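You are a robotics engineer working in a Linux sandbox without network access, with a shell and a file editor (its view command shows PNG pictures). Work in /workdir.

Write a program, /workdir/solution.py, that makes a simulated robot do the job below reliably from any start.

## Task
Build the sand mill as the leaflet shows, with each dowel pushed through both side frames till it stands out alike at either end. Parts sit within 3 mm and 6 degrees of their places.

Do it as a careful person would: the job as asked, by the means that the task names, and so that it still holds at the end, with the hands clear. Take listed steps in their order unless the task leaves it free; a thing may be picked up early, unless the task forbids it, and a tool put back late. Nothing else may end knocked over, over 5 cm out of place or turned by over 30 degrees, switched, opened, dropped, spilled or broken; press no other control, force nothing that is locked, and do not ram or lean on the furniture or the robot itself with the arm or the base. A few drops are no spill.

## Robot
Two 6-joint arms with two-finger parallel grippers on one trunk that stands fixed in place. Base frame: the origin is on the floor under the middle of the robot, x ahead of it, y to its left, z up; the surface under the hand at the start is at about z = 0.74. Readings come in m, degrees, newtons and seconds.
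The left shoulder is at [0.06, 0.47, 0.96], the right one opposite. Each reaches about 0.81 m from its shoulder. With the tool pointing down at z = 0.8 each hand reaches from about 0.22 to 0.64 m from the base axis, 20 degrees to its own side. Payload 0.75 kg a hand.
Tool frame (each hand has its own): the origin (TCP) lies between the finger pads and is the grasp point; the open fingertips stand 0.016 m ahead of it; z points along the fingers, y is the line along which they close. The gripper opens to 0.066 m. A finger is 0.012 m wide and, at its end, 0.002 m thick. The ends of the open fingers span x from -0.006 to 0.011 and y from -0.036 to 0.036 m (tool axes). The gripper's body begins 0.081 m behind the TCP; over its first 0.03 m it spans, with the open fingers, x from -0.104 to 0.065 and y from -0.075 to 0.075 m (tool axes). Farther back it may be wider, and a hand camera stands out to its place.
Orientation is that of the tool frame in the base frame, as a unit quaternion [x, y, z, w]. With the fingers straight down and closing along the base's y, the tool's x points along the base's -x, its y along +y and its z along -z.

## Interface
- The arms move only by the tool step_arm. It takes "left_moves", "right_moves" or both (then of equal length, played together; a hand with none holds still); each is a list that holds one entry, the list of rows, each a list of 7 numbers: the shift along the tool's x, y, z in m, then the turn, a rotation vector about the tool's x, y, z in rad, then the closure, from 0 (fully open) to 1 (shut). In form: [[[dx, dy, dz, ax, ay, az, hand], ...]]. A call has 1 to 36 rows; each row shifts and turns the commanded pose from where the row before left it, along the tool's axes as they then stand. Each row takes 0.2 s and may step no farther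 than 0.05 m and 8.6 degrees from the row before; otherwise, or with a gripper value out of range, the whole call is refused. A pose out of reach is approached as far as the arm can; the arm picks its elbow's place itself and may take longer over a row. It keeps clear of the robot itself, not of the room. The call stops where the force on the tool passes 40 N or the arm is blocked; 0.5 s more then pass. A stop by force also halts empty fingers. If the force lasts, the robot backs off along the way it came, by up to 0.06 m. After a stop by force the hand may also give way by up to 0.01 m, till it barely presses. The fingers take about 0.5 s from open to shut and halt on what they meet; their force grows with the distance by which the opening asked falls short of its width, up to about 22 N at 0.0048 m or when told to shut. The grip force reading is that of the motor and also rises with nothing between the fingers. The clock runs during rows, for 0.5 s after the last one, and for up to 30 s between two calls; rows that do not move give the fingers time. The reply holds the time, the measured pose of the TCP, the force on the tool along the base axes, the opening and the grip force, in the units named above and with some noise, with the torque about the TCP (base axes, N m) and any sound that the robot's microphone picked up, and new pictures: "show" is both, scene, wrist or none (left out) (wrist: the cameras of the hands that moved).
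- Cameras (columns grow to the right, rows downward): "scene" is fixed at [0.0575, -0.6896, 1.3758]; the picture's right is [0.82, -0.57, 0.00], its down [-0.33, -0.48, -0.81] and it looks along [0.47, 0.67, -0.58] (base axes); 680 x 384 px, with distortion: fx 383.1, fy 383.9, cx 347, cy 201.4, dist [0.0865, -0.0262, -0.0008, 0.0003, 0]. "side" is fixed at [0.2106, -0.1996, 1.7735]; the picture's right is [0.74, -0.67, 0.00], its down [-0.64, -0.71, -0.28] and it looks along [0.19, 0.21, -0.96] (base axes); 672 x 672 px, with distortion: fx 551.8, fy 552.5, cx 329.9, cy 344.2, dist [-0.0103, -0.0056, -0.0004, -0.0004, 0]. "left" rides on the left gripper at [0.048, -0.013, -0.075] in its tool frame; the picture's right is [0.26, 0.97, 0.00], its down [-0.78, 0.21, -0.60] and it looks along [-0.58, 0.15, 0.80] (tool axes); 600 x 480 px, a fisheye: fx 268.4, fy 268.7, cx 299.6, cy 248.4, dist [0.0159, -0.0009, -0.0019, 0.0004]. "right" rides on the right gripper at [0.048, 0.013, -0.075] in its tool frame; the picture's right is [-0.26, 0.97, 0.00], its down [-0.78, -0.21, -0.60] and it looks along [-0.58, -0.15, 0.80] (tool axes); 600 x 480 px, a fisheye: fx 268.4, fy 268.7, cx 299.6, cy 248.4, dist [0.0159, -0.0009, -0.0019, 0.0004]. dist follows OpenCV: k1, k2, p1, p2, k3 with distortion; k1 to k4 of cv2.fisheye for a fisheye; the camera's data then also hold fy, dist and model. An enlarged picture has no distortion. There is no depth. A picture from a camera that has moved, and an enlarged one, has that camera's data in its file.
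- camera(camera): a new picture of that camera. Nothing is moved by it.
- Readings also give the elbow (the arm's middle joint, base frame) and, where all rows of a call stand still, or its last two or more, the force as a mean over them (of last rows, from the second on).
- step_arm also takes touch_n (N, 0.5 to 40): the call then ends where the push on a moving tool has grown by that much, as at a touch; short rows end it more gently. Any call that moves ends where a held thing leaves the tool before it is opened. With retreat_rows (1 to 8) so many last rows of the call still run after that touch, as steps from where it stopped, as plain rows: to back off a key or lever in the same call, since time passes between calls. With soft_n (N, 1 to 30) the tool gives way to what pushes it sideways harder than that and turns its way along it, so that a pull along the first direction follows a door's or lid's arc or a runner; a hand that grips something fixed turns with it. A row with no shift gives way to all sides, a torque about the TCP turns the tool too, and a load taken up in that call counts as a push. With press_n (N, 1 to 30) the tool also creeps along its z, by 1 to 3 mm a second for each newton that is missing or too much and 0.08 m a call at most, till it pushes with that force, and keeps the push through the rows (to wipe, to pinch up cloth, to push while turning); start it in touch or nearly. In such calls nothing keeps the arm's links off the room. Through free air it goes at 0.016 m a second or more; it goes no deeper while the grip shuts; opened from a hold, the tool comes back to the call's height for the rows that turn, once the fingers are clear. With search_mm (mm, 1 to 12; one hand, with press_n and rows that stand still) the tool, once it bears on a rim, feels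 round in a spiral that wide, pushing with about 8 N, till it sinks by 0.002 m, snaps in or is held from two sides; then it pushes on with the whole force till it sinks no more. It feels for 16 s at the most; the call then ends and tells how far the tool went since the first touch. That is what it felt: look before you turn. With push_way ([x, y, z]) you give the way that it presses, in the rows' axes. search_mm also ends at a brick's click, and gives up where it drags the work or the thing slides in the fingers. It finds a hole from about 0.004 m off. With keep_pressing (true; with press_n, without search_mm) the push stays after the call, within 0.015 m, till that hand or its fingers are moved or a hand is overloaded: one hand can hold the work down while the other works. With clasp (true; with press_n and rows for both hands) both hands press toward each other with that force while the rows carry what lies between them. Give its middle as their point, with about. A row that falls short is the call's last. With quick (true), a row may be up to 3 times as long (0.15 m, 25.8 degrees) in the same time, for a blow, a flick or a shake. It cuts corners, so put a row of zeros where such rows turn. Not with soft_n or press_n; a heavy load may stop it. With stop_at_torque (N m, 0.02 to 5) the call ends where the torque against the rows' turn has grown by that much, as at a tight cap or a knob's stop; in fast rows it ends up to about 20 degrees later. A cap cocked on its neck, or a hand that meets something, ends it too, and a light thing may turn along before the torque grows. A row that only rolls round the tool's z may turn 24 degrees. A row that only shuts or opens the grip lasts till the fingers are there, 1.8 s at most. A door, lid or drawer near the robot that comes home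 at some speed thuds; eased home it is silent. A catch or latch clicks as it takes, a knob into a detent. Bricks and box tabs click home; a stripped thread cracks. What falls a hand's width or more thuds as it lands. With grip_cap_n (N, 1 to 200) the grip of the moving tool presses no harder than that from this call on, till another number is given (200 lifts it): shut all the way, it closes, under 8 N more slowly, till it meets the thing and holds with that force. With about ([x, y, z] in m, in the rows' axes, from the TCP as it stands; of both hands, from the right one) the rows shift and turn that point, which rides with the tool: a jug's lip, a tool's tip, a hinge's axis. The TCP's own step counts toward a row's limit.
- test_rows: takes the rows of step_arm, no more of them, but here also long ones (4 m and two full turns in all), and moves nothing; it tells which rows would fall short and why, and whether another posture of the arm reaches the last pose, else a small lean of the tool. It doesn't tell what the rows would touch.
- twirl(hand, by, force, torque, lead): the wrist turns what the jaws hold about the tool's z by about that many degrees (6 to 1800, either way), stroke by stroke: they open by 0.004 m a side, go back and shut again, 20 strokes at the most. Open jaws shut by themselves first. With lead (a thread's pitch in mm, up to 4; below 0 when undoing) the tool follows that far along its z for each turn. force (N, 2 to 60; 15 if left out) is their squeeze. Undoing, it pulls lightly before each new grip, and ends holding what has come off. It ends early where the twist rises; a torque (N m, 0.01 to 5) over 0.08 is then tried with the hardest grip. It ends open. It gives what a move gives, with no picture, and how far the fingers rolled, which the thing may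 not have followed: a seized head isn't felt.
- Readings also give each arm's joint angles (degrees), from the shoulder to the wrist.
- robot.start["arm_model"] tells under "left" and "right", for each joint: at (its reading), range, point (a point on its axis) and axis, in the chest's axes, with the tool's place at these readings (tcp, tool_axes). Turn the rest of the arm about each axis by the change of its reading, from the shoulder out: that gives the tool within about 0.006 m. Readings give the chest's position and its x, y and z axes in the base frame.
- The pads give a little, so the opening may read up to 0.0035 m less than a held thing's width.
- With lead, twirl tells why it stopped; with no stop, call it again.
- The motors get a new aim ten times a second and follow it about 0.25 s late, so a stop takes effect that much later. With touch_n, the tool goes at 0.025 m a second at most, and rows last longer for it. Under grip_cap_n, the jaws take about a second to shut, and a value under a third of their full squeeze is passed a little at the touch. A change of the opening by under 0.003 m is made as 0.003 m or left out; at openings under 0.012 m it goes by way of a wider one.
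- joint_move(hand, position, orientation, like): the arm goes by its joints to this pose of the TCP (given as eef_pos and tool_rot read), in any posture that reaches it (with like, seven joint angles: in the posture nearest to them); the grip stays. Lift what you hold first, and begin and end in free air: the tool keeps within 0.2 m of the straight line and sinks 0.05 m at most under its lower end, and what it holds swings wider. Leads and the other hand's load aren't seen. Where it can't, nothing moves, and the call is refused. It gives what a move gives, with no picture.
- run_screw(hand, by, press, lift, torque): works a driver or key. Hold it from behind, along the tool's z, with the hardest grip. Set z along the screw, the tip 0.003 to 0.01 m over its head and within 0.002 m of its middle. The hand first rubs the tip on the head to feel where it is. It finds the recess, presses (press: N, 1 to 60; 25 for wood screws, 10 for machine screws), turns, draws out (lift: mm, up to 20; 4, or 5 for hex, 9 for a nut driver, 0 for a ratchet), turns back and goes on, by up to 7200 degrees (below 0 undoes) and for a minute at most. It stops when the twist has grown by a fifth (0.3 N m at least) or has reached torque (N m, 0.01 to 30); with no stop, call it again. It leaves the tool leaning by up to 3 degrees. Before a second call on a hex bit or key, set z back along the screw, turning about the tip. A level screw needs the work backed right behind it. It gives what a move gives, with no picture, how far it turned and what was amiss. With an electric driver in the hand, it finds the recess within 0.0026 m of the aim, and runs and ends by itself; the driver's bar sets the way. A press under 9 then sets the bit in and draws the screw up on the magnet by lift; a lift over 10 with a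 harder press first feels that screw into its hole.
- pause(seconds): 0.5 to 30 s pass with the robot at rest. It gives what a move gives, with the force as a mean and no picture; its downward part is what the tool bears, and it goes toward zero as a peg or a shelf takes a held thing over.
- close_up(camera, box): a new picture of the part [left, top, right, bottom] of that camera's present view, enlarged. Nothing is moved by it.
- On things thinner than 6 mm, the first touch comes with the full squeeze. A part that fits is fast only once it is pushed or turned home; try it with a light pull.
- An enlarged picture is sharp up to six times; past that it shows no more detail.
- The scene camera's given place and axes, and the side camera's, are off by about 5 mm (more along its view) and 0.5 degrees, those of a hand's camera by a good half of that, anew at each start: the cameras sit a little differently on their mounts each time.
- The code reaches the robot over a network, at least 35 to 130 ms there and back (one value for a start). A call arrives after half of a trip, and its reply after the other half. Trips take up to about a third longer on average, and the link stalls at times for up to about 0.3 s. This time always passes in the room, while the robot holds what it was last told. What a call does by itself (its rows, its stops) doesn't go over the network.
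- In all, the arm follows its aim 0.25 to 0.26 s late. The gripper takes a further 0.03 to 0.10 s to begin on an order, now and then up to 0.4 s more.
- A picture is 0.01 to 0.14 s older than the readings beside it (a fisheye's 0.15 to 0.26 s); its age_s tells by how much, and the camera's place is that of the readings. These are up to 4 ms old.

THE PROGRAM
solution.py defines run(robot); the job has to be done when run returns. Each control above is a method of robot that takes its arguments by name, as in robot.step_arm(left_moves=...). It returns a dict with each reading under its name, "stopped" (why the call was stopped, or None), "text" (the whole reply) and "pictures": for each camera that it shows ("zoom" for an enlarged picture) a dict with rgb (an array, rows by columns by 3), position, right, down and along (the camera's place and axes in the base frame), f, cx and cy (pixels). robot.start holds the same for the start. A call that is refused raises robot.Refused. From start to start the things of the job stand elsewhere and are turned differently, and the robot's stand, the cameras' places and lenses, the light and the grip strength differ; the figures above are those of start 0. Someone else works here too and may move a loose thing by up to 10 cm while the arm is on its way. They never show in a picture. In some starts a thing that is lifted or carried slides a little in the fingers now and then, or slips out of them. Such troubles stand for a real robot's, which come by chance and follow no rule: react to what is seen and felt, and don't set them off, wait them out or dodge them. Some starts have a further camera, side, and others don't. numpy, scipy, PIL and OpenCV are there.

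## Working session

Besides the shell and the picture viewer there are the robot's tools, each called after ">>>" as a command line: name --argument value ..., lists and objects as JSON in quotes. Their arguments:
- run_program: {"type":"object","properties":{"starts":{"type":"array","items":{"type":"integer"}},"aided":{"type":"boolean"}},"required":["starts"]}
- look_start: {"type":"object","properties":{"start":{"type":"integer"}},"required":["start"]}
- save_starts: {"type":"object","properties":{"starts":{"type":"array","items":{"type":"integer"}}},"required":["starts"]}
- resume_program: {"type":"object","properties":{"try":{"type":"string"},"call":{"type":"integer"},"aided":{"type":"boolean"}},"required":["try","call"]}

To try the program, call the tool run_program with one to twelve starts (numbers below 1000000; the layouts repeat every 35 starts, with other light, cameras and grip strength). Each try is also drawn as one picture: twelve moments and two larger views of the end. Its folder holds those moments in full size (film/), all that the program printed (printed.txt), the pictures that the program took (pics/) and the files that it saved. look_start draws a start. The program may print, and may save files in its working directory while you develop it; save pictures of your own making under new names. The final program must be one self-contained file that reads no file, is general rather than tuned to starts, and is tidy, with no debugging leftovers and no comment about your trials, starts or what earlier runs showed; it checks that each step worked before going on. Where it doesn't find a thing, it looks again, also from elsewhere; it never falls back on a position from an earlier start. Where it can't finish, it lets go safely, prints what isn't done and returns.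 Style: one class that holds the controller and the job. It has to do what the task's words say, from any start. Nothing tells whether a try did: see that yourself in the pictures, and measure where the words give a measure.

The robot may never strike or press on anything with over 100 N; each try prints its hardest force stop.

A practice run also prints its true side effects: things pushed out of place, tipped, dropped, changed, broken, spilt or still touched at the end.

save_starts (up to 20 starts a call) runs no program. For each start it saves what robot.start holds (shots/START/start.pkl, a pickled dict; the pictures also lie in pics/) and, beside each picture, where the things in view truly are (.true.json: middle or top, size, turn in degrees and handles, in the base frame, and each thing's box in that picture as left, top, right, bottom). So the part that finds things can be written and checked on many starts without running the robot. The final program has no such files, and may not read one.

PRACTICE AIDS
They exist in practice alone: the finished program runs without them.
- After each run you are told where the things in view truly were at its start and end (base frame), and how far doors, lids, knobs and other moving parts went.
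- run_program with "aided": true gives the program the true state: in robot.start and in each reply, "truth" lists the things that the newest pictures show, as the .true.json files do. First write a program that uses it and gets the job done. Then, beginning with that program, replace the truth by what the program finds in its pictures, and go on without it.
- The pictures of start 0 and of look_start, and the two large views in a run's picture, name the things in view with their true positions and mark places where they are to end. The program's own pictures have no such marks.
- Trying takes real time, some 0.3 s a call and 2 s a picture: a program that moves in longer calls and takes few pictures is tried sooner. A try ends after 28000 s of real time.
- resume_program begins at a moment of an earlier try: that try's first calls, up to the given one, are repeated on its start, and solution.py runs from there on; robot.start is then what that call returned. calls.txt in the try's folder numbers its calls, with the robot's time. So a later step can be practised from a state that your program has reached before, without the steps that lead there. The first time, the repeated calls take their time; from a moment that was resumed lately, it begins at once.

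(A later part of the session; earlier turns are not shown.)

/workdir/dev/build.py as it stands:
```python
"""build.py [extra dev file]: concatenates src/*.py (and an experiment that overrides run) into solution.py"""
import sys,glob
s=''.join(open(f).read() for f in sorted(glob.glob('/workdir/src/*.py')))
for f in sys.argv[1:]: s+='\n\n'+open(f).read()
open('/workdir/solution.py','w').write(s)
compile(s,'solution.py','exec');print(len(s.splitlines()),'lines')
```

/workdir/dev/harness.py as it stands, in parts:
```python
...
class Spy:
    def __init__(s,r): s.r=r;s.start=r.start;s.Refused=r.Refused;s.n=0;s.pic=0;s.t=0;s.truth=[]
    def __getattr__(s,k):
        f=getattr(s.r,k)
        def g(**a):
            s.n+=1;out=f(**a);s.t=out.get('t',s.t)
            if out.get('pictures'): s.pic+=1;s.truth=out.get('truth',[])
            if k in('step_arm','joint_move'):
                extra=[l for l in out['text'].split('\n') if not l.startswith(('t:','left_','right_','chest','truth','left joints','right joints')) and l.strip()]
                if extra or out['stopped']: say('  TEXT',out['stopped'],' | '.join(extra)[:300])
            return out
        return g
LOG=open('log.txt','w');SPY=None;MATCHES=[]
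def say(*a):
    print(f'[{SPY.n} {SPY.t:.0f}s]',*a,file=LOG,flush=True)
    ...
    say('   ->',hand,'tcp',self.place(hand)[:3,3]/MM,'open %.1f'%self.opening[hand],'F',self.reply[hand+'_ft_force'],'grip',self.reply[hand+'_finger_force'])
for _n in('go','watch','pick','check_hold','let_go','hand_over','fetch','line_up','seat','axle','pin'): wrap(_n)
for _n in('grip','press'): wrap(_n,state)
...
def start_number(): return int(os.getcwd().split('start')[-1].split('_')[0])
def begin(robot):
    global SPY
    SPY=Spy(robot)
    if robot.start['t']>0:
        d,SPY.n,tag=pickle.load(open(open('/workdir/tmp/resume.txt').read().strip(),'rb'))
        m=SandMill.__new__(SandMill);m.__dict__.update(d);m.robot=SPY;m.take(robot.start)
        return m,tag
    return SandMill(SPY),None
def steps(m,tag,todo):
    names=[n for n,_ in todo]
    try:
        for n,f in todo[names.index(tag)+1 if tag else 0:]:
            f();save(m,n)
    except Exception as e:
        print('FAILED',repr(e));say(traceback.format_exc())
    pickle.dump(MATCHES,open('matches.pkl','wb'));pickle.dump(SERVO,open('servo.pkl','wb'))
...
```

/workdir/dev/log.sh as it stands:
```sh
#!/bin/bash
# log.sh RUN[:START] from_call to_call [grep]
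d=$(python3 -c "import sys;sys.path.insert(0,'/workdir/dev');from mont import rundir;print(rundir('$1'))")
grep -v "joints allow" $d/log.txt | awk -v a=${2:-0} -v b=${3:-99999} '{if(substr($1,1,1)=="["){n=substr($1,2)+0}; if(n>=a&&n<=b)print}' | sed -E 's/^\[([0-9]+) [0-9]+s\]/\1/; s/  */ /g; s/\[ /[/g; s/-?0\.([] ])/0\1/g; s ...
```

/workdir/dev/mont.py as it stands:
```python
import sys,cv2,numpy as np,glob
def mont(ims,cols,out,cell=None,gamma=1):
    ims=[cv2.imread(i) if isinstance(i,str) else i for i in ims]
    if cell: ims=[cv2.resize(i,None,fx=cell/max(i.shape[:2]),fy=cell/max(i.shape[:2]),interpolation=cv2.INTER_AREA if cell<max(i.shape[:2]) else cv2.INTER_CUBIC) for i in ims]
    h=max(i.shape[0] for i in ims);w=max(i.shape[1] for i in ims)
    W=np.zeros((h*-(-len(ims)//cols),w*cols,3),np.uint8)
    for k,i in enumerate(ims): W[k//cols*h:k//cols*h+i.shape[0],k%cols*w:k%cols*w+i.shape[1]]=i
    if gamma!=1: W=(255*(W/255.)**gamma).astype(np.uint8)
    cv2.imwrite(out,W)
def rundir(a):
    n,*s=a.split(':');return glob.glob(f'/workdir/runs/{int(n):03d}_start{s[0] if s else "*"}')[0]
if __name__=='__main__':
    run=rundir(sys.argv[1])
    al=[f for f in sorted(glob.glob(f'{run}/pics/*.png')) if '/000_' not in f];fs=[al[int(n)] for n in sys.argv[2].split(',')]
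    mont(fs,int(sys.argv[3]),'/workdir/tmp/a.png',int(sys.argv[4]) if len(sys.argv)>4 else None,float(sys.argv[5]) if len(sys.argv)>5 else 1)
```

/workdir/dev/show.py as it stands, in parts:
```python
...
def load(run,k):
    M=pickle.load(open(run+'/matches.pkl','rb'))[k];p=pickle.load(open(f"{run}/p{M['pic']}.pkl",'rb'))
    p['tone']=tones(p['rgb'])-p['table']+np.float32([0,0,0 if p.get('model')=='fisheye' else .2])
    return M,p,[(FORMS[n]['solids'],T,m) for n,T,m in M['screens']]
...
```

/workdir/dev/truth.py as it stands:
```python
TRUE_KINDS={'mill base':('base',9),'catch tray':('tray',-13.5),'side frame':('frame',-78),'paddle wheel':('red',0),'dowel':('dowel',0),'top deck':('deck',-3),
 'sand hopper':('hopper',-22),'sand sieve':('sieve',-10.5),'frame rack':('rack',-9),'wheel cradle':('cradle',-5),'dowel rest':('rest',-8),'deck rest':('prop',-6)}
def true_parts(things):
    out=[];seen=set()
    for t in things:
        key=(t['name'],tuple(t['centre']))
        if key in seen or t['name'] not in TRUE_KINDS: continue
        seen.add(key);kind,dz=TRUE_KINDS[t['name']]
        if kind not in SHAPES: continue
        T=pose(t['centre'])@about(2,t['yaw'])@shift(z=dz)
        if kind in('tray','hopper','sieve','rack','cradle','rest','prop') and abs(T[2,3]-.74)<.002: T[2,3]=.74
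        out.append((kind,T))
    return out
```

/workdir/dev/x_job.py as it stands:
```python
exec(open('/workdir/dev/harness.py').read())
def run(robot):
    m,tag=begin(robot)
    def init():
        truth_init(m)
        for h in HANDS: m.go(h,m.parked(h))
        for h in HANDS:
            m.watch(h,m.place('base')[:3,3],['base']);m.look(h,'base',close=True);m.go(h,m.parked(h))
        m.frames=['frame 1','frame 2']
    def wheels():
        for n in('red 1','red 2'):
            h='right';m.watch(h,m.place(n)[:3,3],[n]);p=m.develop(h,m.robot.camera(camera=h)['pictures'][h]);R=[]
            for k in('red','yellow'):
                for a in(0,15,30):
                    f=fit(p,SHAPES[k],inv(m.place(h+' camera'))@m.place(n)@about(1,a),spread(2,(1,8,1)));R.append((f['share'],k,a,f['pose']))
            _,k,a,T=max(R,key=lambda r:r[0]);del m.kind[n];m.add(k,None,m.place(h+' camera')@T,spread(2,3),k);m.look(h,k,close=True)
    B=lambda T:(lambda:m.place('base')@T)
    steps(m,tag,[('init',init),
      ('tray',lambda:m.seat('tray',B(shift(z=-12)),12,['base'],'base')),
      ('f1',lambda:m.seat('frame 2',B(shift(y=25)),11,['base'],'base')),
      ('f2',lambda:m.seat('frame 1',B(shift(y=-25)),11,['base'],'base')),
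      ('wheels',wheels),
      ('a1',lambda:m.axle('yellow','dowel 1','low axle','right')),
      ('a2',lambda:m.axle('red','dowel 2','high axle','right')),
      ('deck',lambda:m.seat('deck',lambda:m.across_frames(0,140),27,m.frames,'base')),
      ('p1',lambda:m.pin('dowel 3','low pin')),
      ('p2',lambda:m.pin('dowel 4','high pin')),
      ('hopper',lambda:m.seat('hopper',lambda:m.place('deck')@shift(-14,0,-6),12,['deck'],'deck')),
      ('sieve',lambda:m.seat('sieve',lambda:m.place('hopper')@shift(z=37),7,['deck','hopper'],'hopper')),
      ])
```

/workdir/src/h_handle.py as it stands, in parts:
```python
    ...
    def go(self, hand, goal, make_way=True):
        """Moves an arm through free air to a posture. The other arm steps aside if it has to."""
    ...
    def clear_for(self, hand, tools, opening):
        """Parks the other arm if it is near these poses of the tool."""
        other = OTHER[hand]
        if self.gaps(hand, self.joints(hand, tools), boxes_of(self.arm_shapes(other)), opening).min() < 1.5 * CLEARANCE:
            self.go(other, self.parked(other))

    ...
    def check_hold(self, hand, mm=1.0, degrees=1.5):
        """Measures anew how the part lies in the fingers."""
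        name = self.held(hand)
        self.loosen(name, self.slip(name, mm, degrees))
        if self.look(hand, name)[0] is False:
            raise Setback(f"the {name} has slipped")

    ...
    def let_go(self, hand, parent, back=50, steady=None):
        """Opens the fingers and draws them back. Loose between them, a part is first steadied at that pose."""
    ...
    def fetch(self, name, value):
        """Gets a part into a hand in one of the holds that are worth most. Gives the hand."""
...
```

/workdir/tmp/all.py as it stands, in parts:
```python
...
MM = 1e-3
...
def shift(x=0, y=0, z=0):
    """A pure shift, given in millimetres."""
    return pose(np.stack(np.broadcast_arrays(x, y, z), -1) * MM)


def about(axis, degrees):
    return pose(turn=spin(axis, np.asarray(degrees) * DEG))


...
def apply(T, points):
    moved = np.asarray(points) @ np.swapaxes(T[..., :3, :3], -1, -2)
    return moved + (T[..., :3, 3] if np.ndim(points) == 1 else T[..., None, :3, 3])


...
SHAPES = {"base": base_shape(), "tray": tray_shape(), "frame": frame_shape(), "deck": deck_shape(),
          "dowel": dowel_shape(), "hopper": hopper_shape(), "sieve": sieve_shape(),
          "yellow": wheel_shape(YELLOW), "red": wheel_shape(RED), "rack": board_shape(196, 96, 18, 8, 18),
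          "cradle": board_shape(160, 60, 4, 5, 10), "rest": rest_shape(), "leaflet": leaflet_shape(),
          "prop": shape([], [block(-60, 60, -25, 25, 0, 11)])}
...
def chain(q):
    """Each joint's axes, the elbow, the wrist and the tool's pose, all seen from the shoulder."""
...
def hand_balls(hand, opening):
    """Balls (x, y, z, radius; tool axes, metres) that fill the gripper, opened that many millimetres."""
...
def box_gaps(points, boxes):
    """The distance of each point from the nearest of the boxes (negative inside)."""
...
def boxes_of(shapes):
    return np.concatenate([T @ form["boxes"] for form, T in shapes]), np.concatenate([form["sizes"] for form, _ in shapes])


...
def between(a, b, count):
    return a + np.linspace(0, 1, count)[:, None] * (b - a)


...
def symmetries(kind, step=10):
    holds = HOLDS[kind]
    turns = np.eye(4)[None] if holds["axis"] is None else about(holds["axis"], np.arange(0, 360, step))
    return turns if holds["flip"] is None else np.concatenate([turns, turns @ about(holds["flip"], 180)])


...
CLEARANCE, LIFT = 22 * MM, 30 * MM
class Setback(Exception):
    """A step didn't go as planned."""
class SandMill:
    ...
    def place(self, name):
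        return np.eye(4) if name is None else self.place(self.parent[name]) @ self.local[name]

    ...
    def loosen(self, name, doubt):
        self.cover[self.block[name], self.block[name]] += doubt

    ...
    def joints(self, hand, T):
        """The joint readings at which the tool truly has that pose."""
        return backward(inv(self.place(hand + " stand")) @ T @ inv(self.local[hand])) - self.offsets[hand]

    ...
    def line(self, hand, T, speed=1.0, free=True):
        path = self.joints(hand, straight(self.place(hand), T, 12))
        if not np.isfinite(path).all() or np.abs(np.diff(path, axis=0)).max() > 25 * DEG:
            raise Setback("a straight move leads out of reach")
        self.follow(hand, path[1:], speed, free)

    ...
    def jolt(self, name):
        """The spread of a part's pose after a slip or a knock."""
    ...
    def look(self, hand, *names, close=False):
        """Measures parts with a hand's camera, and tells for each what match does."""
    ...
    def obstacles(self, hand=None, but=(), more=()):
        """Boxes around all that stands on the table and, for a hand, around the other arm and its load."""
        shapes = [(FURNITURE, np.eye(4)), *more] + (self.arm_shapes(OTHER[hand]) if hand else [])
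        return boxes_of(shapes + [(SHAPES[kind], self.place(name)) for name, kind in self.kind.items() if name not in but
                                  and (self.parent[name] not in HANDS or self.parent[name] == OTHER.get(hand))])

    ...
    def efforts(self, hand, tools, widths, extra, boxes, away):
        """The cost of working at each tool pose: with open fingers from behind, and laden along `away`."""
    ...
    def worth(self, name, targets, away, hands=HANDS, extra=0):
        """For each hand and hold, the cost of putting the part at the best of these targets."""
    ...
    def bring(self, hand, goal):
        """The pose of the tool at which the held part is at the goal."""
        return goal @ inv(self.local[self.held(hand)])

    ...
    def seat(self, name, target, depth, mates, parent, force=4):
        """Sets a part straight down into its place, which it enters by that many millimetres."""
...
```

View /workdir/tmp/a.png

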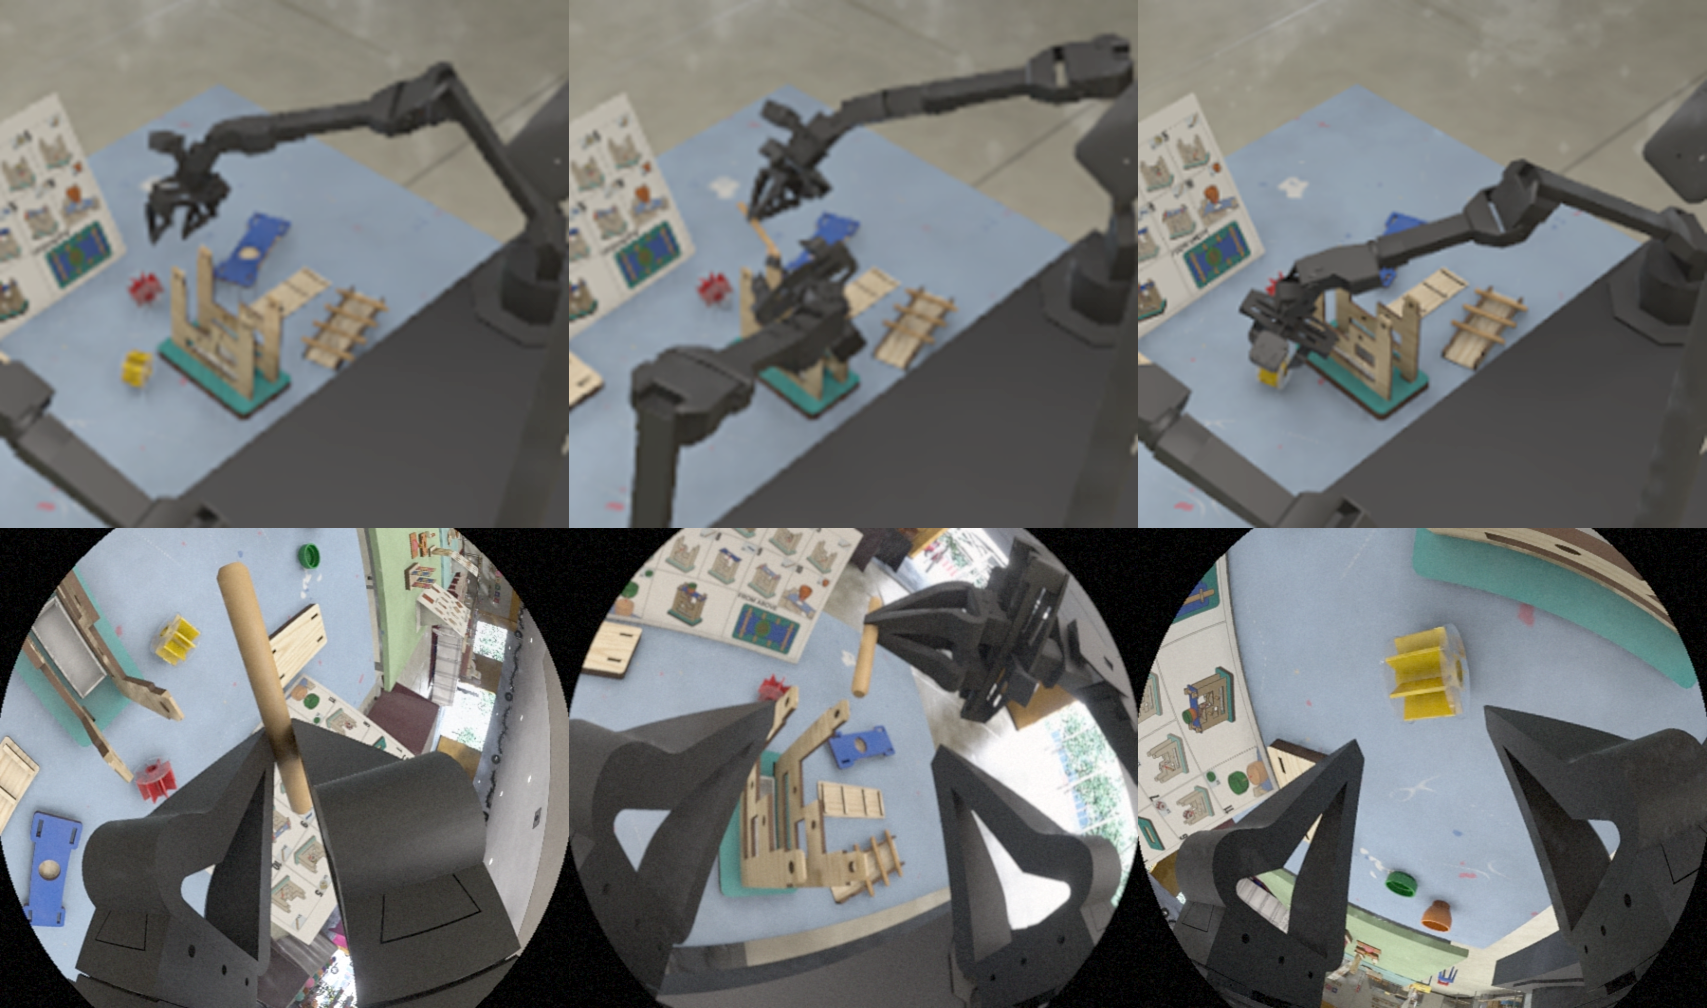

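```bash
cd /workdir && cat > tmp/q3.py <<'E'
exec(open('/workdir/dev/lib.py').read())
d,n,tag=pickle.load(open('/workdir/runs/023_start3/state_wheels.pkl','rb'))
m=SandMill.__new__(SandMill);m.__dict__.update(d)
S=pickle.load(open('runs/024_start3/servo.pkl','rb'))
boxes={n:boxes_of([(SHAPES['frame'],m.place(n))]) for n in m.frames}
for s in S:
    h=s['hand'];path=between(s['q0'],s['q1'],12)
    out=[]
    for n in m.frames:
        balls=hand_balls(h,66)
        _,elbow,wrist,T=chain(path+m.offsets[h])
        fore=elbow[...,None,:]+np.linspace(0,1,8)[:,None]*(wrist-elbow)[...,None,:]
        P=apply(m.place(h+' stand'),np.concatenate([apply(T,balls[:,:3]),fore],-2))
        g=box_gaps(P,boxes[n])-np.r_[balls[:,3],[0.04]*8]
        i,k=np.unravel_index(g.argmin(),g.shape)
        out.append((round(g.min()*1e3),i,(balls[k]/MM).round() if k<len(balls) else f'fore{k-len(balls)}'))
    if min(o[0] for o in out)<35: print(s['n'],h,s['by'],out)
E
python3 tmp/q3.py
```

```text
159 left go [(32, np.int64(1), array([  8., -34.,  14.,   1.])), (19, np.int64(0), array([  8., -34.,  14.,   1.]))]
163 right go [(34, np.int64(11), array([ -7.,  62., -87.,  16.])), (40, np.int64(0), 'fore0')]
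166 right set_opening [(34, np.int64(0), array([ -7.,  62., -87.,  16.])), (40, np.int64(0), 'fore0')]
167 right line [(34, np.int64(0), array([ -7.,  62., -87.,  16.])), (40, np.int64(0), 'fore0')]
173 right go [(34, np.int64(4), array([ -7.,  62., -87.,  16.])), (40, np.int64(0), 'fore0')]
174 right go [(34, np.int64(3), array([ 3., 34., 14.,  1.])), (40, np.int64(0), 'fore0')]
190 right go [(40, np.int64(0), 'fore0'), (7, np.int64(11), array([ 56.,  13., -85.,  16.]))]
193 right set_opening [(40, np.int64(0), 'fore0'), (7, np.int64(11), array([ 56.,  13., -85.,  16.]))]
194 right line [(40, np.int64(0), 'fore0'), (3, np.int64(10), array([ 56.,  13., -85.,  16.]))]
196 right trim [(40, np.int64(0), 'fore0'), (4, np.int64(0), array([ 56.,  13., -85.,  16.]))]
197 right set_opening [(40, np.int64(0), 'fore0'), (7, np.int64(0), array([ 56.,  13., -85.,  16.]))]
```

```bash
cd /workdir && python3 - <<'E'
p='dev/harness.py';s=open(p).read()
s=s.replace('''            if k in('step_arm','joint_move'):
''','''            if k=='step_arm' and WATCH: s.dog(s.r.camera(camera='scene').get('truth') or [])
            else: s.dog(out.get('truth') or [])
            if k in('step_arm','joint_move'):
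''')
s=s.replace('''    def __getattr__(s,k):''','''    known=[]
    def dog(s,truth):
        for x in truth:
            same=[y for y in s.known if y['name']==x['name']];d=[np.abs(np.subtract(x['centre'],y['centre'])).max() for y in same]
            if x['name'] in('leaflet',) or x['centre'][2]>0.95 or (d and min(d)<0.0025): continue
            if d and min(d)<0.03: s.known.remove(same[int(np.argmin(d))]);say('  MOVED',x['name'],same[int(np.argmin(d))]['centre'],'->',x['centre'],x.get('tilt'))
            s.known.append(x)
    def __getattr__(s,k):''')
s=s.replace("LOG=open(","WATCH=os.path.exists('/workdir/tmp/watch')\nLOG=open(")
open(p,'w').write(s)
E
touch tmp/watch; python3 dev/build.py dev/x_job.py
```

```text
1549 lines
```

>>> resume_program --try "023_start3" --call 158 --aided true

```text
start 3: the program ran to its end; ended at 305 s after 66 calls; force stops 0; side effects: sand mill yellow wheel is still touched; sand mill dowel is still touched; picture: runs/025_start3/film.png
truly, at the start (base frame, m): mill base middle [0.363, -0.075, 0.749], turned -1.0 degrees; catch tray middle [0.322, 0.147, 0.753], turned 10.0 degrees; side frame middle [0.616, 0.26, 0.836], turned -89.0 degrees; side frame middle [0.562, 0.259, 0.836], turned -89.0 degrees; paddle wheel middle [0.442, 0.037, 0.768], turned -67.0 degrees; paddle wheel middle [0.568, -0.096, 0.768], turned 69.0 degrees; dowel middle [0.269, -0.219, 0.755], turned -75.0 degrees; dowel middle [0.28, -0.261, 0.755], turned -75.0 degrees; dowel middle [0.292, -0.304, 0.755], turned -75.0 degrees; dowel middle [0.303, -0.346, 0.755], turned -75.0 degrees; top deck middle [0.524, -0.309, 0.755], turned -69.0 degrees; sand hopper middle [0.364, 0.425, 0.762], turned -180.0 degrees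; sand sieve middle [0.441, 0.375, 0.75], turned -111.0 degrees; dowel rest middle [0.286, -0.282, 0.748], turned -75.0 degrees; wheel cradle middle [0.405, -0.27, 0.745], turned -90.0 degrees; frame rack middle [0.589, 0.26, 0.749], turned -89.0 degrees
truly, at the end (base frame, m): mill base middle [0.363, -0.076, 0.749], turned -1.0 degrees; catch tray middle [0.363, -0.076, 0.759], turned -1.0 degrees; side frame middle [0.359, -0.104, 0.847], turned -1.0 degrees; side frame middle [0.364, -0.051, 0.836], turned -1.0 degrees; paddle wheel middle [0.443, 0.038, 0.768], turned -66.0 degrees; paddle wheel middle [0.568, -0.096, 0.768], turned 69.0 degrees; dowel middle [0.284, 0.537, 1.102], turned 27.0 degrees; dowel middle [0.28, -0.262, 0.755], turned -75.0 degrees; dowel middle [0.292, -0.305, 0.755], turned -75.0 degrees; dowel middle [0.304, -0.347, 0.755], turned -75.0 degrees; top deck middle [0.524, -0.309, 0.755], turned -69.0 degrees; sand hopper middle [0.364, 0.425, 0.762], turned -180.0 degrees; sand sieve middle [0.441, 0.375, 0.75], turned -111.0 degrees; frame rack middle [0.589, 0.26, 0.749], turned -89.0 degrees; wheel cradle middle [0.405, -0.27, 0.745], turned -90.0 degrees; leaflet middle [0.767, 0.06, 0.873], turned -87.0 degrees
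FAILED Setback('the fingers missed the yellow')
```

```bash
cd /workdir && rm tmp/watch; dev/log.sh 25 0 260 "MOVED|TEXT|pick|grip|hand_over"
```

```text
158 pick right dowel 1 6
160 grip right dowel 1 6
170 -> right tcp [283.79 -216.35 765.17] open 8.6 F [0.3, 0.2, 0.6] grip 25.8
171 MOVED dowel [0.269, -0.219, 0.755] -> [0.268, -0.221, 0.784] 6
172 hand_over right 6
175 grip left dowel 1 0
184 -> left tcp [365.94 -37.4 1018.62] open 8.6 F [0.9, 0.1, -0.5] grip 26.4
187 pick right yellow 0
188 grip right yellow 0
 self.pick(hand, name, hold, grasp, askew)
 File "solution.py", line 1277, in pick
 self.grip(hand, name, hold, grasp, askew)
 File "solution.py", line 1262, in grip
```

```bash
cd /workdir && sed -i 's#runs/024_start3/servo.pkl#runs/023_start3/servo.pkl#; s/if min(o\[0\] for o in out)<35/if 138<s["n"]<164/' tmp/q3.py && python3 tmp/q3.py | sed 's/np.int64//g; s/array//g'; cat > tmp/q2.py <<'E'
import cv2,numpy as np,glob
print(sorted(glob.glob('runs/023_start3/film/*')), sorted(glob.glob('runs/023_start3/pics/*.png'))[26:40])
E
python3 tmp/q2.py; sed -n 139,160p runs/023_start3/calls.txt | tr '\n' ';'
```

```text
140 left set_opening [(29, (11), ([  8., -34.,  14.,   1.])), (-1, (11), ([ 13., -46., -30.,   9.]))]
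141 left trim [(29, (0), ([  8., -34.,  14.,   1.])), (-2, (11), ([ 13., -46., -30.,   9.]))]
142 left trim [(29, (11), ([  8., -34.,  14.,   1.])), (-2, (0), ([ 13., -46., -30.,   9.]))]
143 left set_opening [(29, (11), ([  8., -34.,  14.,   1.])), (-2, (11), ([ 13., -46., -30.,   9.]))]
144 left line [(29, (5), ([  8., -34.,  14.,   1.])), (-2, (0), ([ 13., -46., -30.,   9.]))]
148 right go [(40, (0), 'fore0'), (40, (0), 'fore0')]
149 right go [(34, (5), ([  8., -34.,  14.,   1.])), (37, (7), ([  8., -34.,  14.,   1.]))]
150 right go [(40, (0), 'fore0'), (25, (11), ([ 17., -48., -44.,   9.]))]
154 right go [(40, (0), 'fore0'), (23, (2), ([ 13., -46., -30.,   9.]))]
155 right go [(39, (9), ([ 56.,  13., -85.,  16.])), (40, (0), 'fore0')]
159 left go [(33, (1), ([  8., -34.,  14.,   1.])), (19, (0), ([  8., -34.,  14.,   1.]))]
160 left go [(40, (0), 'fore0'), (39, (0), ([ -1., -34.,  14.,   1.]))]
161 right set_opening [(40, (0), 'fore0'), (40, (0), 'fore0')]
162 right go [(40, (0), 'fore0'), (40, (0), 'fore0')]
163 right go [(34, (11), ([ -7.,  62., -87.,  16.])), (40, (0), 'fore0')]
['runs/023_start3/film/00_80s.png', 'runs/023_start3/film/01_92s.png', 'runs/023_start3/film/02_107s.png', 'runs/023_start3/film/03_123s.png', 'runs/023_start3/film/04_137s.png', 'runs/023_start3/film/05_151s.png', 'runs/023_start3/film/06_185s.png', 'runs/023_start3/film/07_207s.png', 'runs/023_start3/film/08_220s.png', 'runs/023_start3/film/09_245s.png', 'runs/023_start3/film/10_275s.png', 'runs/023_start3/film/11_299s.png'] ['runs/023_start3/pics/153_left.png', 'runs/023_start3/pics/167_left.png', 'runs/023_start3/pics/168_right.png', 'runs/023_start3/pics/175_right.png', 'runs/023_start3/pics/176_zoom.png', 'runs/023_start3/pics/177_scene.png', 'runs/023_start3/pics/181_right.png', 'runs/023_start3/pics/182_right.png',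 'runs/023_start3/pics/183_zoom.png', 'runs/023_start3/pics/187_right.png', 'runs/023_start3/pics/188_right.png', 'runs/023_start3/pics/189_zoom.png', 'runs/023_start3/pics/196_right.png', 'runs/023_start3/pics/197_zoom.png']
139 213.0 s camera;140 214.1 s step_arm;141 215.7 s step_arm;142 216.9 s step_arm;143 218.1 s step_arm;144 220.1 s step_arm;145 220.2 s camera;146 220.3 s close_up;147 220.4 s camera;148 222.5 s step_arm;149 225.1 s step_arm;150 226.9 s step_arm;151 227.0 s camera;152 227.2 s camera;153 227.3 s close_up;154 230.2 s step_arm;155 232.8 s step_arm;156 232.9 s camera;157 233.1 s camera;158 233.2 s close_up;159 237.5 s step_arm;160 244.5 s step_arm;
```

```bash
cd /workdir && cat > tmp/q2.py <<'E'
import cv2,numpy as np
ims=[]
for f in('023_start3/film/08_220s','023_start3/film/09_245s','024_start3/film/11_302s'):
    im=cv2.imread(f'runs/{f}.png')
    c=im[140:260,300:420];ims.append(cv2.resize(c,(600,600),interpolation=cv2.INTER_CUBIC))
r=[cv2.imread(f'runs/{f}.png') for f in('023_start3/pics/181_right','023_start3/pics/187_right','024_start3/pics/197_right')]
a=np.vstack([np.hstack(ims),np.hstack(r)]);cv2.imwrite('tmp/a.png',(255*(a/255)**.7).astype(np.uint8))
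E
python3 tmp/q2.py
```

```text
(no output)
```

View /workdir/tmp/a.png

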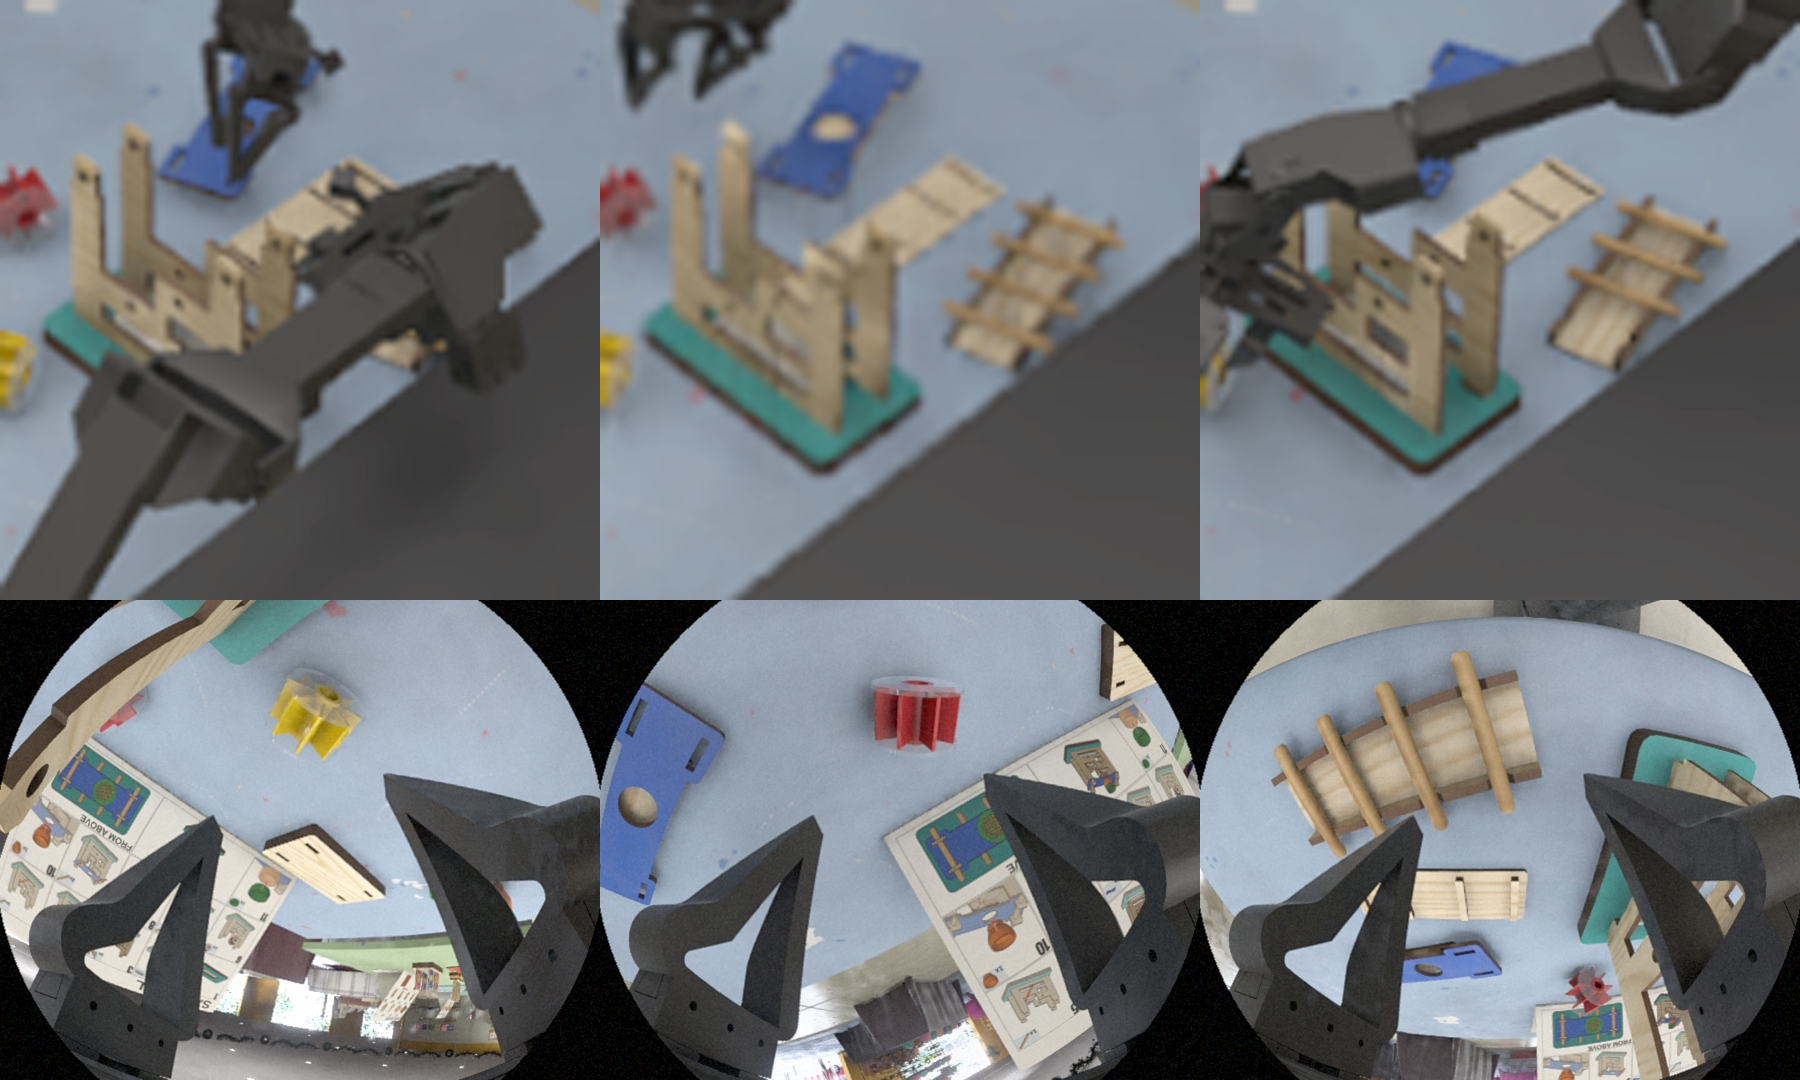

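```bash
cd /workdir && sed -i "s/    SPY=Spy(robot)/    SPY=Spy(robot);SPY.dog(robot.start.get('truth') or [])/" dev/harness.py && cat > dev/x_t.py <<'E'
exec(open('/workdir/dev/x_job.py').read())
_grip=SandMill.grip
def grip(self,*a,**k): raise Setback('stop')
SandMill.grip=grip
E
touch tmp/watch; python3 dev/build.py dev/x_t.py; echo /workdir/runs/023_start3/state_f2.pkl > tmp/resume.txt
```

```text
1523 lines
```

>>> resume_program --try "023_start3" --call 147 --aided true

```text
start 3: the program ran to its end; ended at 246 s after 20 calls; force stops 0; side effects: none; picture: runs/026_start3/film.png
truly, at the start (base frame, m): mill base middle [0.363, -0.075, 0.749], turned -1.0 degrees; catch tray middle [0.322, 0.147, 0.753], turned 10.0 degrees; side frame middle [0.616, 0.26, 0.836], turned -89.0 degrees; side frame middle [0.562, 0.259, 0.836], turned -89.0 degrees; paddle wheel middle [0.442, 0.037, 0.768], turned -67.0 degrees; paddle wheel middle [0.568, -0.096, 0.768], turned 69.0 degrees; dowel middle [0.269, -0.219, 0.755], turned -75.0 degrees; dowel middle [0.28, -0.261, 0.755], turned -75.0 degrees; dowel middle [0.292, -0.304, 0.755], turned -75.0 degrees; dowel middle [0.303, -0.346, 0.755], turned -75.0 degrees; top deck middle [0.524, -0.309, 0.755], turned -69.0 degrees; sand hopper middle [0.364, 0.425, 0.762], turned -180.0 degrees; sand sieve middle [0.441, 0.375, 0.75], turned -111.0 degrees; dowel rest middle [0.286, -0.282, 0.748], turned -75.0 degrees; wheel cradle middle [0.405, -0.27, 0.745], turned -90.0 degrees; frame rack middle [0.589, 0.26, 0.749], turned -89.0 degrees
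truly, at the end (base frame, m): mill base middle [0.363, -0.076, 0.749], turned -1.0 degrees; catch tray middle [0.363, -0.075, 0.759], turned -1.0 degrees; side frame middle [0.361, -0.074, 0.843], turned -1.0 degrees; side frame middle [0.364, -0.046, 0.836], turned -1.0 degrees; paddle wheel middle [0.442, 0.037, 0.768], turned -67.0 degrees; paddle wheel middle [0.568, -0.096, 0.768], turned 69.0 degrees; dowel middle [0.269, -0.219, 0.755], turned -75.0 degrees; dowel middle [0.28, -0.261, 0.755], turned -75.0 degrees; dowel middle [0.292, -0.304, 0.755], turned -75.0 degrees; dowel middle [0.303, -0.346, 0.755], turned -75.0 degrees; top deck middle [0.524, -0.309, 0.755], turned -69.0 degrees; sand hopper middle [0.364, 0.425, 0.762], turned -180.0 degrees; sand sieve middle [0.441, 0.375, 0.75], turned -111.0 degrees; deck rest middle [0.524, -0.309, 0.746], turned -69.0 degrees; wheel cradle middle [0.405, -0.27, 0.745], turned -90.0 degrees; leaflet middle [0.767, 0.06, 0.873], turned -87.0 degrees
saved wheels call 158 t 234.2
FAILED Setback('stop')
```

```bash
cd /workdir && rm tmp/watch; grep -E "MOVED|TEXT|pick|grip|go " runs/026_start3/log.txt | head -20
```

```text
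[0 0s]   MOVED side frame [0.361, -0.074, 0.843] -> [0.364, -0.046, 0.836] 3
[147 0s] go right
[148 223s]   MOVED side frame [0.364, -0.046, 0.836] -> [0.361, -0.074, 0.843] 19
[148 223s]   MOVED side frame [0.361, -0.074, 0.843] -> [0.364, -0.046, 0.836] 3
[149 225s]   MOVED side frame [0.364, -0.046, 0.836] -> [0.361, -0.074, 0.843] 19
[149 225s]   MOVED side frame [0.361, -0.074, 0.843] -> [0.364, -0.046, 0.836] 3
[150 227s]   MOVED side frame [0.364, -0.046, 0.836] -> [0.361, -0.074, 0.843] 19
[150 227s]   MOVED side frame [0.361, -0.074, 0.843] -> [0.364, -0.046, 0.836] 3
[151 227s]   MOVED side frame [0.364, -0.046, 0.836] -> [0.361, -0.074, 0.843] 19
[151 227s]   MOVED side frame [0.361, -0.074, 0.843] -> [0.364, -0.046, 0.836] 3
[152 227s]   MOVED side frame [0.364, -0.046, 0.836] -> [0.361, -0.074, 0.843] 19
[152 227s]   MOVED side frame [0.361, -0.074, 0.843] -> [0.364, -0.046, 0.836] 3
[153 227s]   MOVED side frame [0.364, -0.046, 0.836] -> [0.361, -0.074, 0.843] 19
[153 227s]   MOVED side frame [0.361, -0.074, 0.843] -> [0.364, -0.046, 0.836] 3
[153 227s] go right
[154 231s]   MOVED side frame [0.364, -0.046, 0.836] -> [0.361, -0.074, 0.843] 19
[154 231s]   MOVED side frame [0.361, -0.074, 0.843] -> [0.364, -0.046, 0.836] 3
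[155 234s]   MOVED side frame [0.364, -0.046, 0.836] -> [0.361, -0.074, 0.843] 19
[155 234s]   MOVED side frame [0.361, -0.074, 0.843] -> [0.364, -0.046, 0.836] 3
[156 234s]   MOVED side frame [0.364, -0.046, 0.836] -> [0.361, -0.074, 0.843] 19
```

```bash
cd /workdir
python3 - <<'E'
p='src/h_handle.py';s=open(p).read()
s+='''
    def move(self, name, spots, costs=0):
        """Sets a part down on the table, at the handiest of these poses."""
        hand = self.fetch(name, self.worth(name, spots, LIFT * Z, extra=costs))
        goals = spots[:, None] @ symmetries(self.kind[name])
        cost = self.efforts(hand, self.bring(hand, goals), self.opening[hand] + 1, np.reshape(costs, (-1, 1)),
                            self.obstacles(but=[name]), LIFT * Z)
        if np.isinf(cost.min()):
            raise Setback(f"there is no room to set the {name} down")
        goal = goals[np.unravel_index(cost.argmin(), cost.shape)]
        tools = self.bring(hand, shift(z=[0, 35]) @ goal)
        self.clear_for(hand, tools, None)
        self.go(hand, self.joints(hand, tools[1]))
        self.check_hold(hand)
        self.line(hand, self.bring(hand, shift(z=7) @ goal), 0.3)
        self.line(hand, self.bring(hand, shift(z=-1) @ goal), 0.1, False)
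        self.let_go(hand, None)
        self.loosen(name, self.jolt(name) / 4)
        if self.look(hand, name, close=True)[0] is False:
            raise Setback(f"the {name} didn't stay where it was put")
'''
open(p,'w').write(s)
p='dev/harness.py';s=open(p).read()
s=s.replace("'line_up','seat'","'line_up','move','seat'")
s=s.replace("if d and min(d)<0.03:","if WATCH and d and min(d)<0.02:")
open(p,'w').write(s)
p='dev/x_job.py';s=open(p).read()
s=s.replace('''    steps(m,tag,[('init',init),
      ('tray',lambda:m.seat('tray',B(shift(z=-12)),12,['base'],'base')),
''','''    if start_number()%35!=3:
        return steps(m,tag,[('init',init),('base',lambda:m.move('base',shift(420,-30,758)@about(2,[0,180])))])
    steps(m,tag,[('init',init),('wheels',wheels),
      ('yellow',lambda:m.move('yellow',shift(560,-175,768)@about(2,np.arange(0,180,20)))),
''').replace("      ('wheels',wheels),\n      ('a1'","      ('a1'")
open(p,'w').write(s)
E
python3 dev/build.py dev/x_job.py
```

```text
1570 lines
```

>>> run_program --starts '[3,1]' --aided true

```text
start 3: the program ran to its end; ended at 370 s after 252 calls; force stops 0; side effects: sand mill yellow wheel is still touched; sand mill dowel is still touched; picture: runs/027_start3/film.png
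truly, at the start (base frame, m): mill base middle [0.363, -0.075, 0.749], turned -1.0 degrees; catch tray middle [0.322, 0.147, 0.753], turned 10.0 degrees; side frame middle [0.616, 0.26, 0.836], turned -89.0 degrees; side frame middle [0.562, 0.259, 0.836], turned -89.0 degrees; paddle wheel middle [0.442, 0.037, 0.768], turned -67.0 degrees; paddle wheel middle [0.568, -0.096, 0.768], turned 69.0 degrees; dowel middle [0.269, -0.219, 0.755], turned -75.0 degrees; dowel middle [0.28, -0.261, 0.755], turned -75.0 degrees; dowel middle [0.292, -0.304, 0.755], turned -75.0 degrees; dowel middle [0.303, -0.346, 0.755], turned -75.0 degrees; top deck middle [0.524, -0.309, 0.755], turned -69.0 degrees; sand hopper middle [0.364, 0.425, 0.762], turned -180.0 degrees; sand sieve middle [0.441, 0.375, 0.75], turned -111.0 degrees; dowel rest middle [0.286, -0.282, 0.748], turned -75.0 degrees; wheel cradle middle [0.405, -0.27, 0.745], turned -90.0 degrees; frame rack middle [0.589, 0.26, 0.749], turned -89.0 degrees
truly, at the end (base frame, m): mill base middle [0.363, -0.074, 0.749], turned -1.0 degrees; catch tray middle [0.322, 0.147, 0.753], turned 10.0 degrees; side frame middle [0.362, -0.1, 0.836], turned -1.0 degrees; side frame middle [0.364, -0.051, 0.836], turned -1.0 degrees; paddle wheel middle [0.389, -0.075, 0.814], turned 180.0 degrees; paddle wheel middle [0.568, -0.096, 0.768], turned 69.0 degrees; dowel middle [0.389, -0.008, 0.811], turned -4.0 degrees; dowel middle [0.28, -0.262, 0.755], turned -75.0 degrees; dowel middle [0.292, -0.304, 0.755], turned -75.0 degrees; dowel middle [0.303, -0.347, 0.755], turned -75.0 degrees; top deck middle [0.524, -0.309, 0.755], turned -69.0 degrees; sand hopper middle [0.364, 0.425, 0.762], turned -180.0 degrees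; sand sieve middle [0.441, 0.375, 0.75], turned -111.0 degrees; wheel cradle middle [0.405, -0.27, 0.745], turned -90.0 degrees; dowel rest middle [0.286, -0.282, 0.748], turned -75.0 degrees; deck rest middle [0.524, -0.309, 0.746], turned -69.0 degrees
saved init call 10 t 30.0
saved wheels call 18 t 38.9
saved yellow call 39 t 70.6
saved f1 call 80 t 126.7
saved f2 call 147 t 220.9
FAILED Setback("the dowel 1 didn't go in")

start 1: the program ran to its end; ended at 65 s after 33 calls; force stops 0; side effects: sand mill yellow wheel on the floor; picture: runs/027_start1/film.png
truly, at the start (base frame, m): mill base middle [0.551, 0.055, 0.749], turned 22.0 degrees; catch tray middle [0.323, 0.088, 0.753], turned -179.0 degrees; side frame middle [0.58, 0.267, 0.836], turned -95.0 degrees; side frame middle [0.526, 0.272, 0.836], turned -95.0 degrees; paddle wheel middle [0.383, -0.029, 0.768], turned 46.0 degrees; paddle wheel middle [0.472, -0.129, 0.768], turned 159.0 degrees; dowel middle [0.336, -0.123, 0.755], turned -95.0 degrees; dowel middle [0.332, -0.167, 0.755], turned -95.0 degrees; dowel middle [0.328, -0.211, 0.755], turned -95.0 degrees; dowel middle [0.324, -0.254, 0.755], turned -95.0 degrees; top deck middle [0.605, -0.207, 0.755], turned -86.0 degrees; sand hopper middle [0.356, 0.23, 0.762], turned -140.0 degrees; sand sieve middle [0.38, 0.38, 0.75], turned 150.0 degrees; dowel rest middle [0.33, -0.188, 0.748], turned -95.0 degrees; wheel cradle middle [0.455, -0.27, 0.745], turned -90.0 degrees; deck rest middle [0.605, -0.207, 0.746], turned -86.0 degrees
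truly, at the end (base frame, m): mill base middle [0.422, -0.03, 0.749], turned 1.0 degrees; catch tray middle [0.323, 0.088, 0.753], turned -179.0 degrees; side frame middle [0.58, 0.267, 0.836], turned -95.0 degrees; side frame middle [0.526, 0.272, 0.836], turned -95.0 degrees; paddle wheel middle [2.973, 2.281, 0.028], turned -90.0 degrees; paddle wheel middle [0.472, -0.129, 0.768], turned 159.0 degrees; dowel middle [0.336, -0.123, 0.755], turned -95.0 degrees; dowel middle [0.332, -0.167, 0.755], turned -95.0 degrees; dowel middle [0.328, -0.211, 0.755], turned -95.0 degrees; dowel middle [0.324, -0.254, 0.755], turned -95.0 degrees; top deck middle [0.605, -0.207, 0.755], turned -86.0 degrees; sand hopper middle [0.356, 0.23, 0.762], turned -140.0 degrees; sand sieve middle [0.38, 0.38, 0.75], turned 150.0 degrees; dowel rest middle [0.33, -0.188, 0.748], turned -95.0 degrees; deck rest middle [0.605, -0.207, 0.746], turned -86.0 degrees; frame rack middle [0.553, 0.27, 0.749], turned -95.0 degrees
saved init call 12 t 37.0
saved base call 33 t 65.0
```

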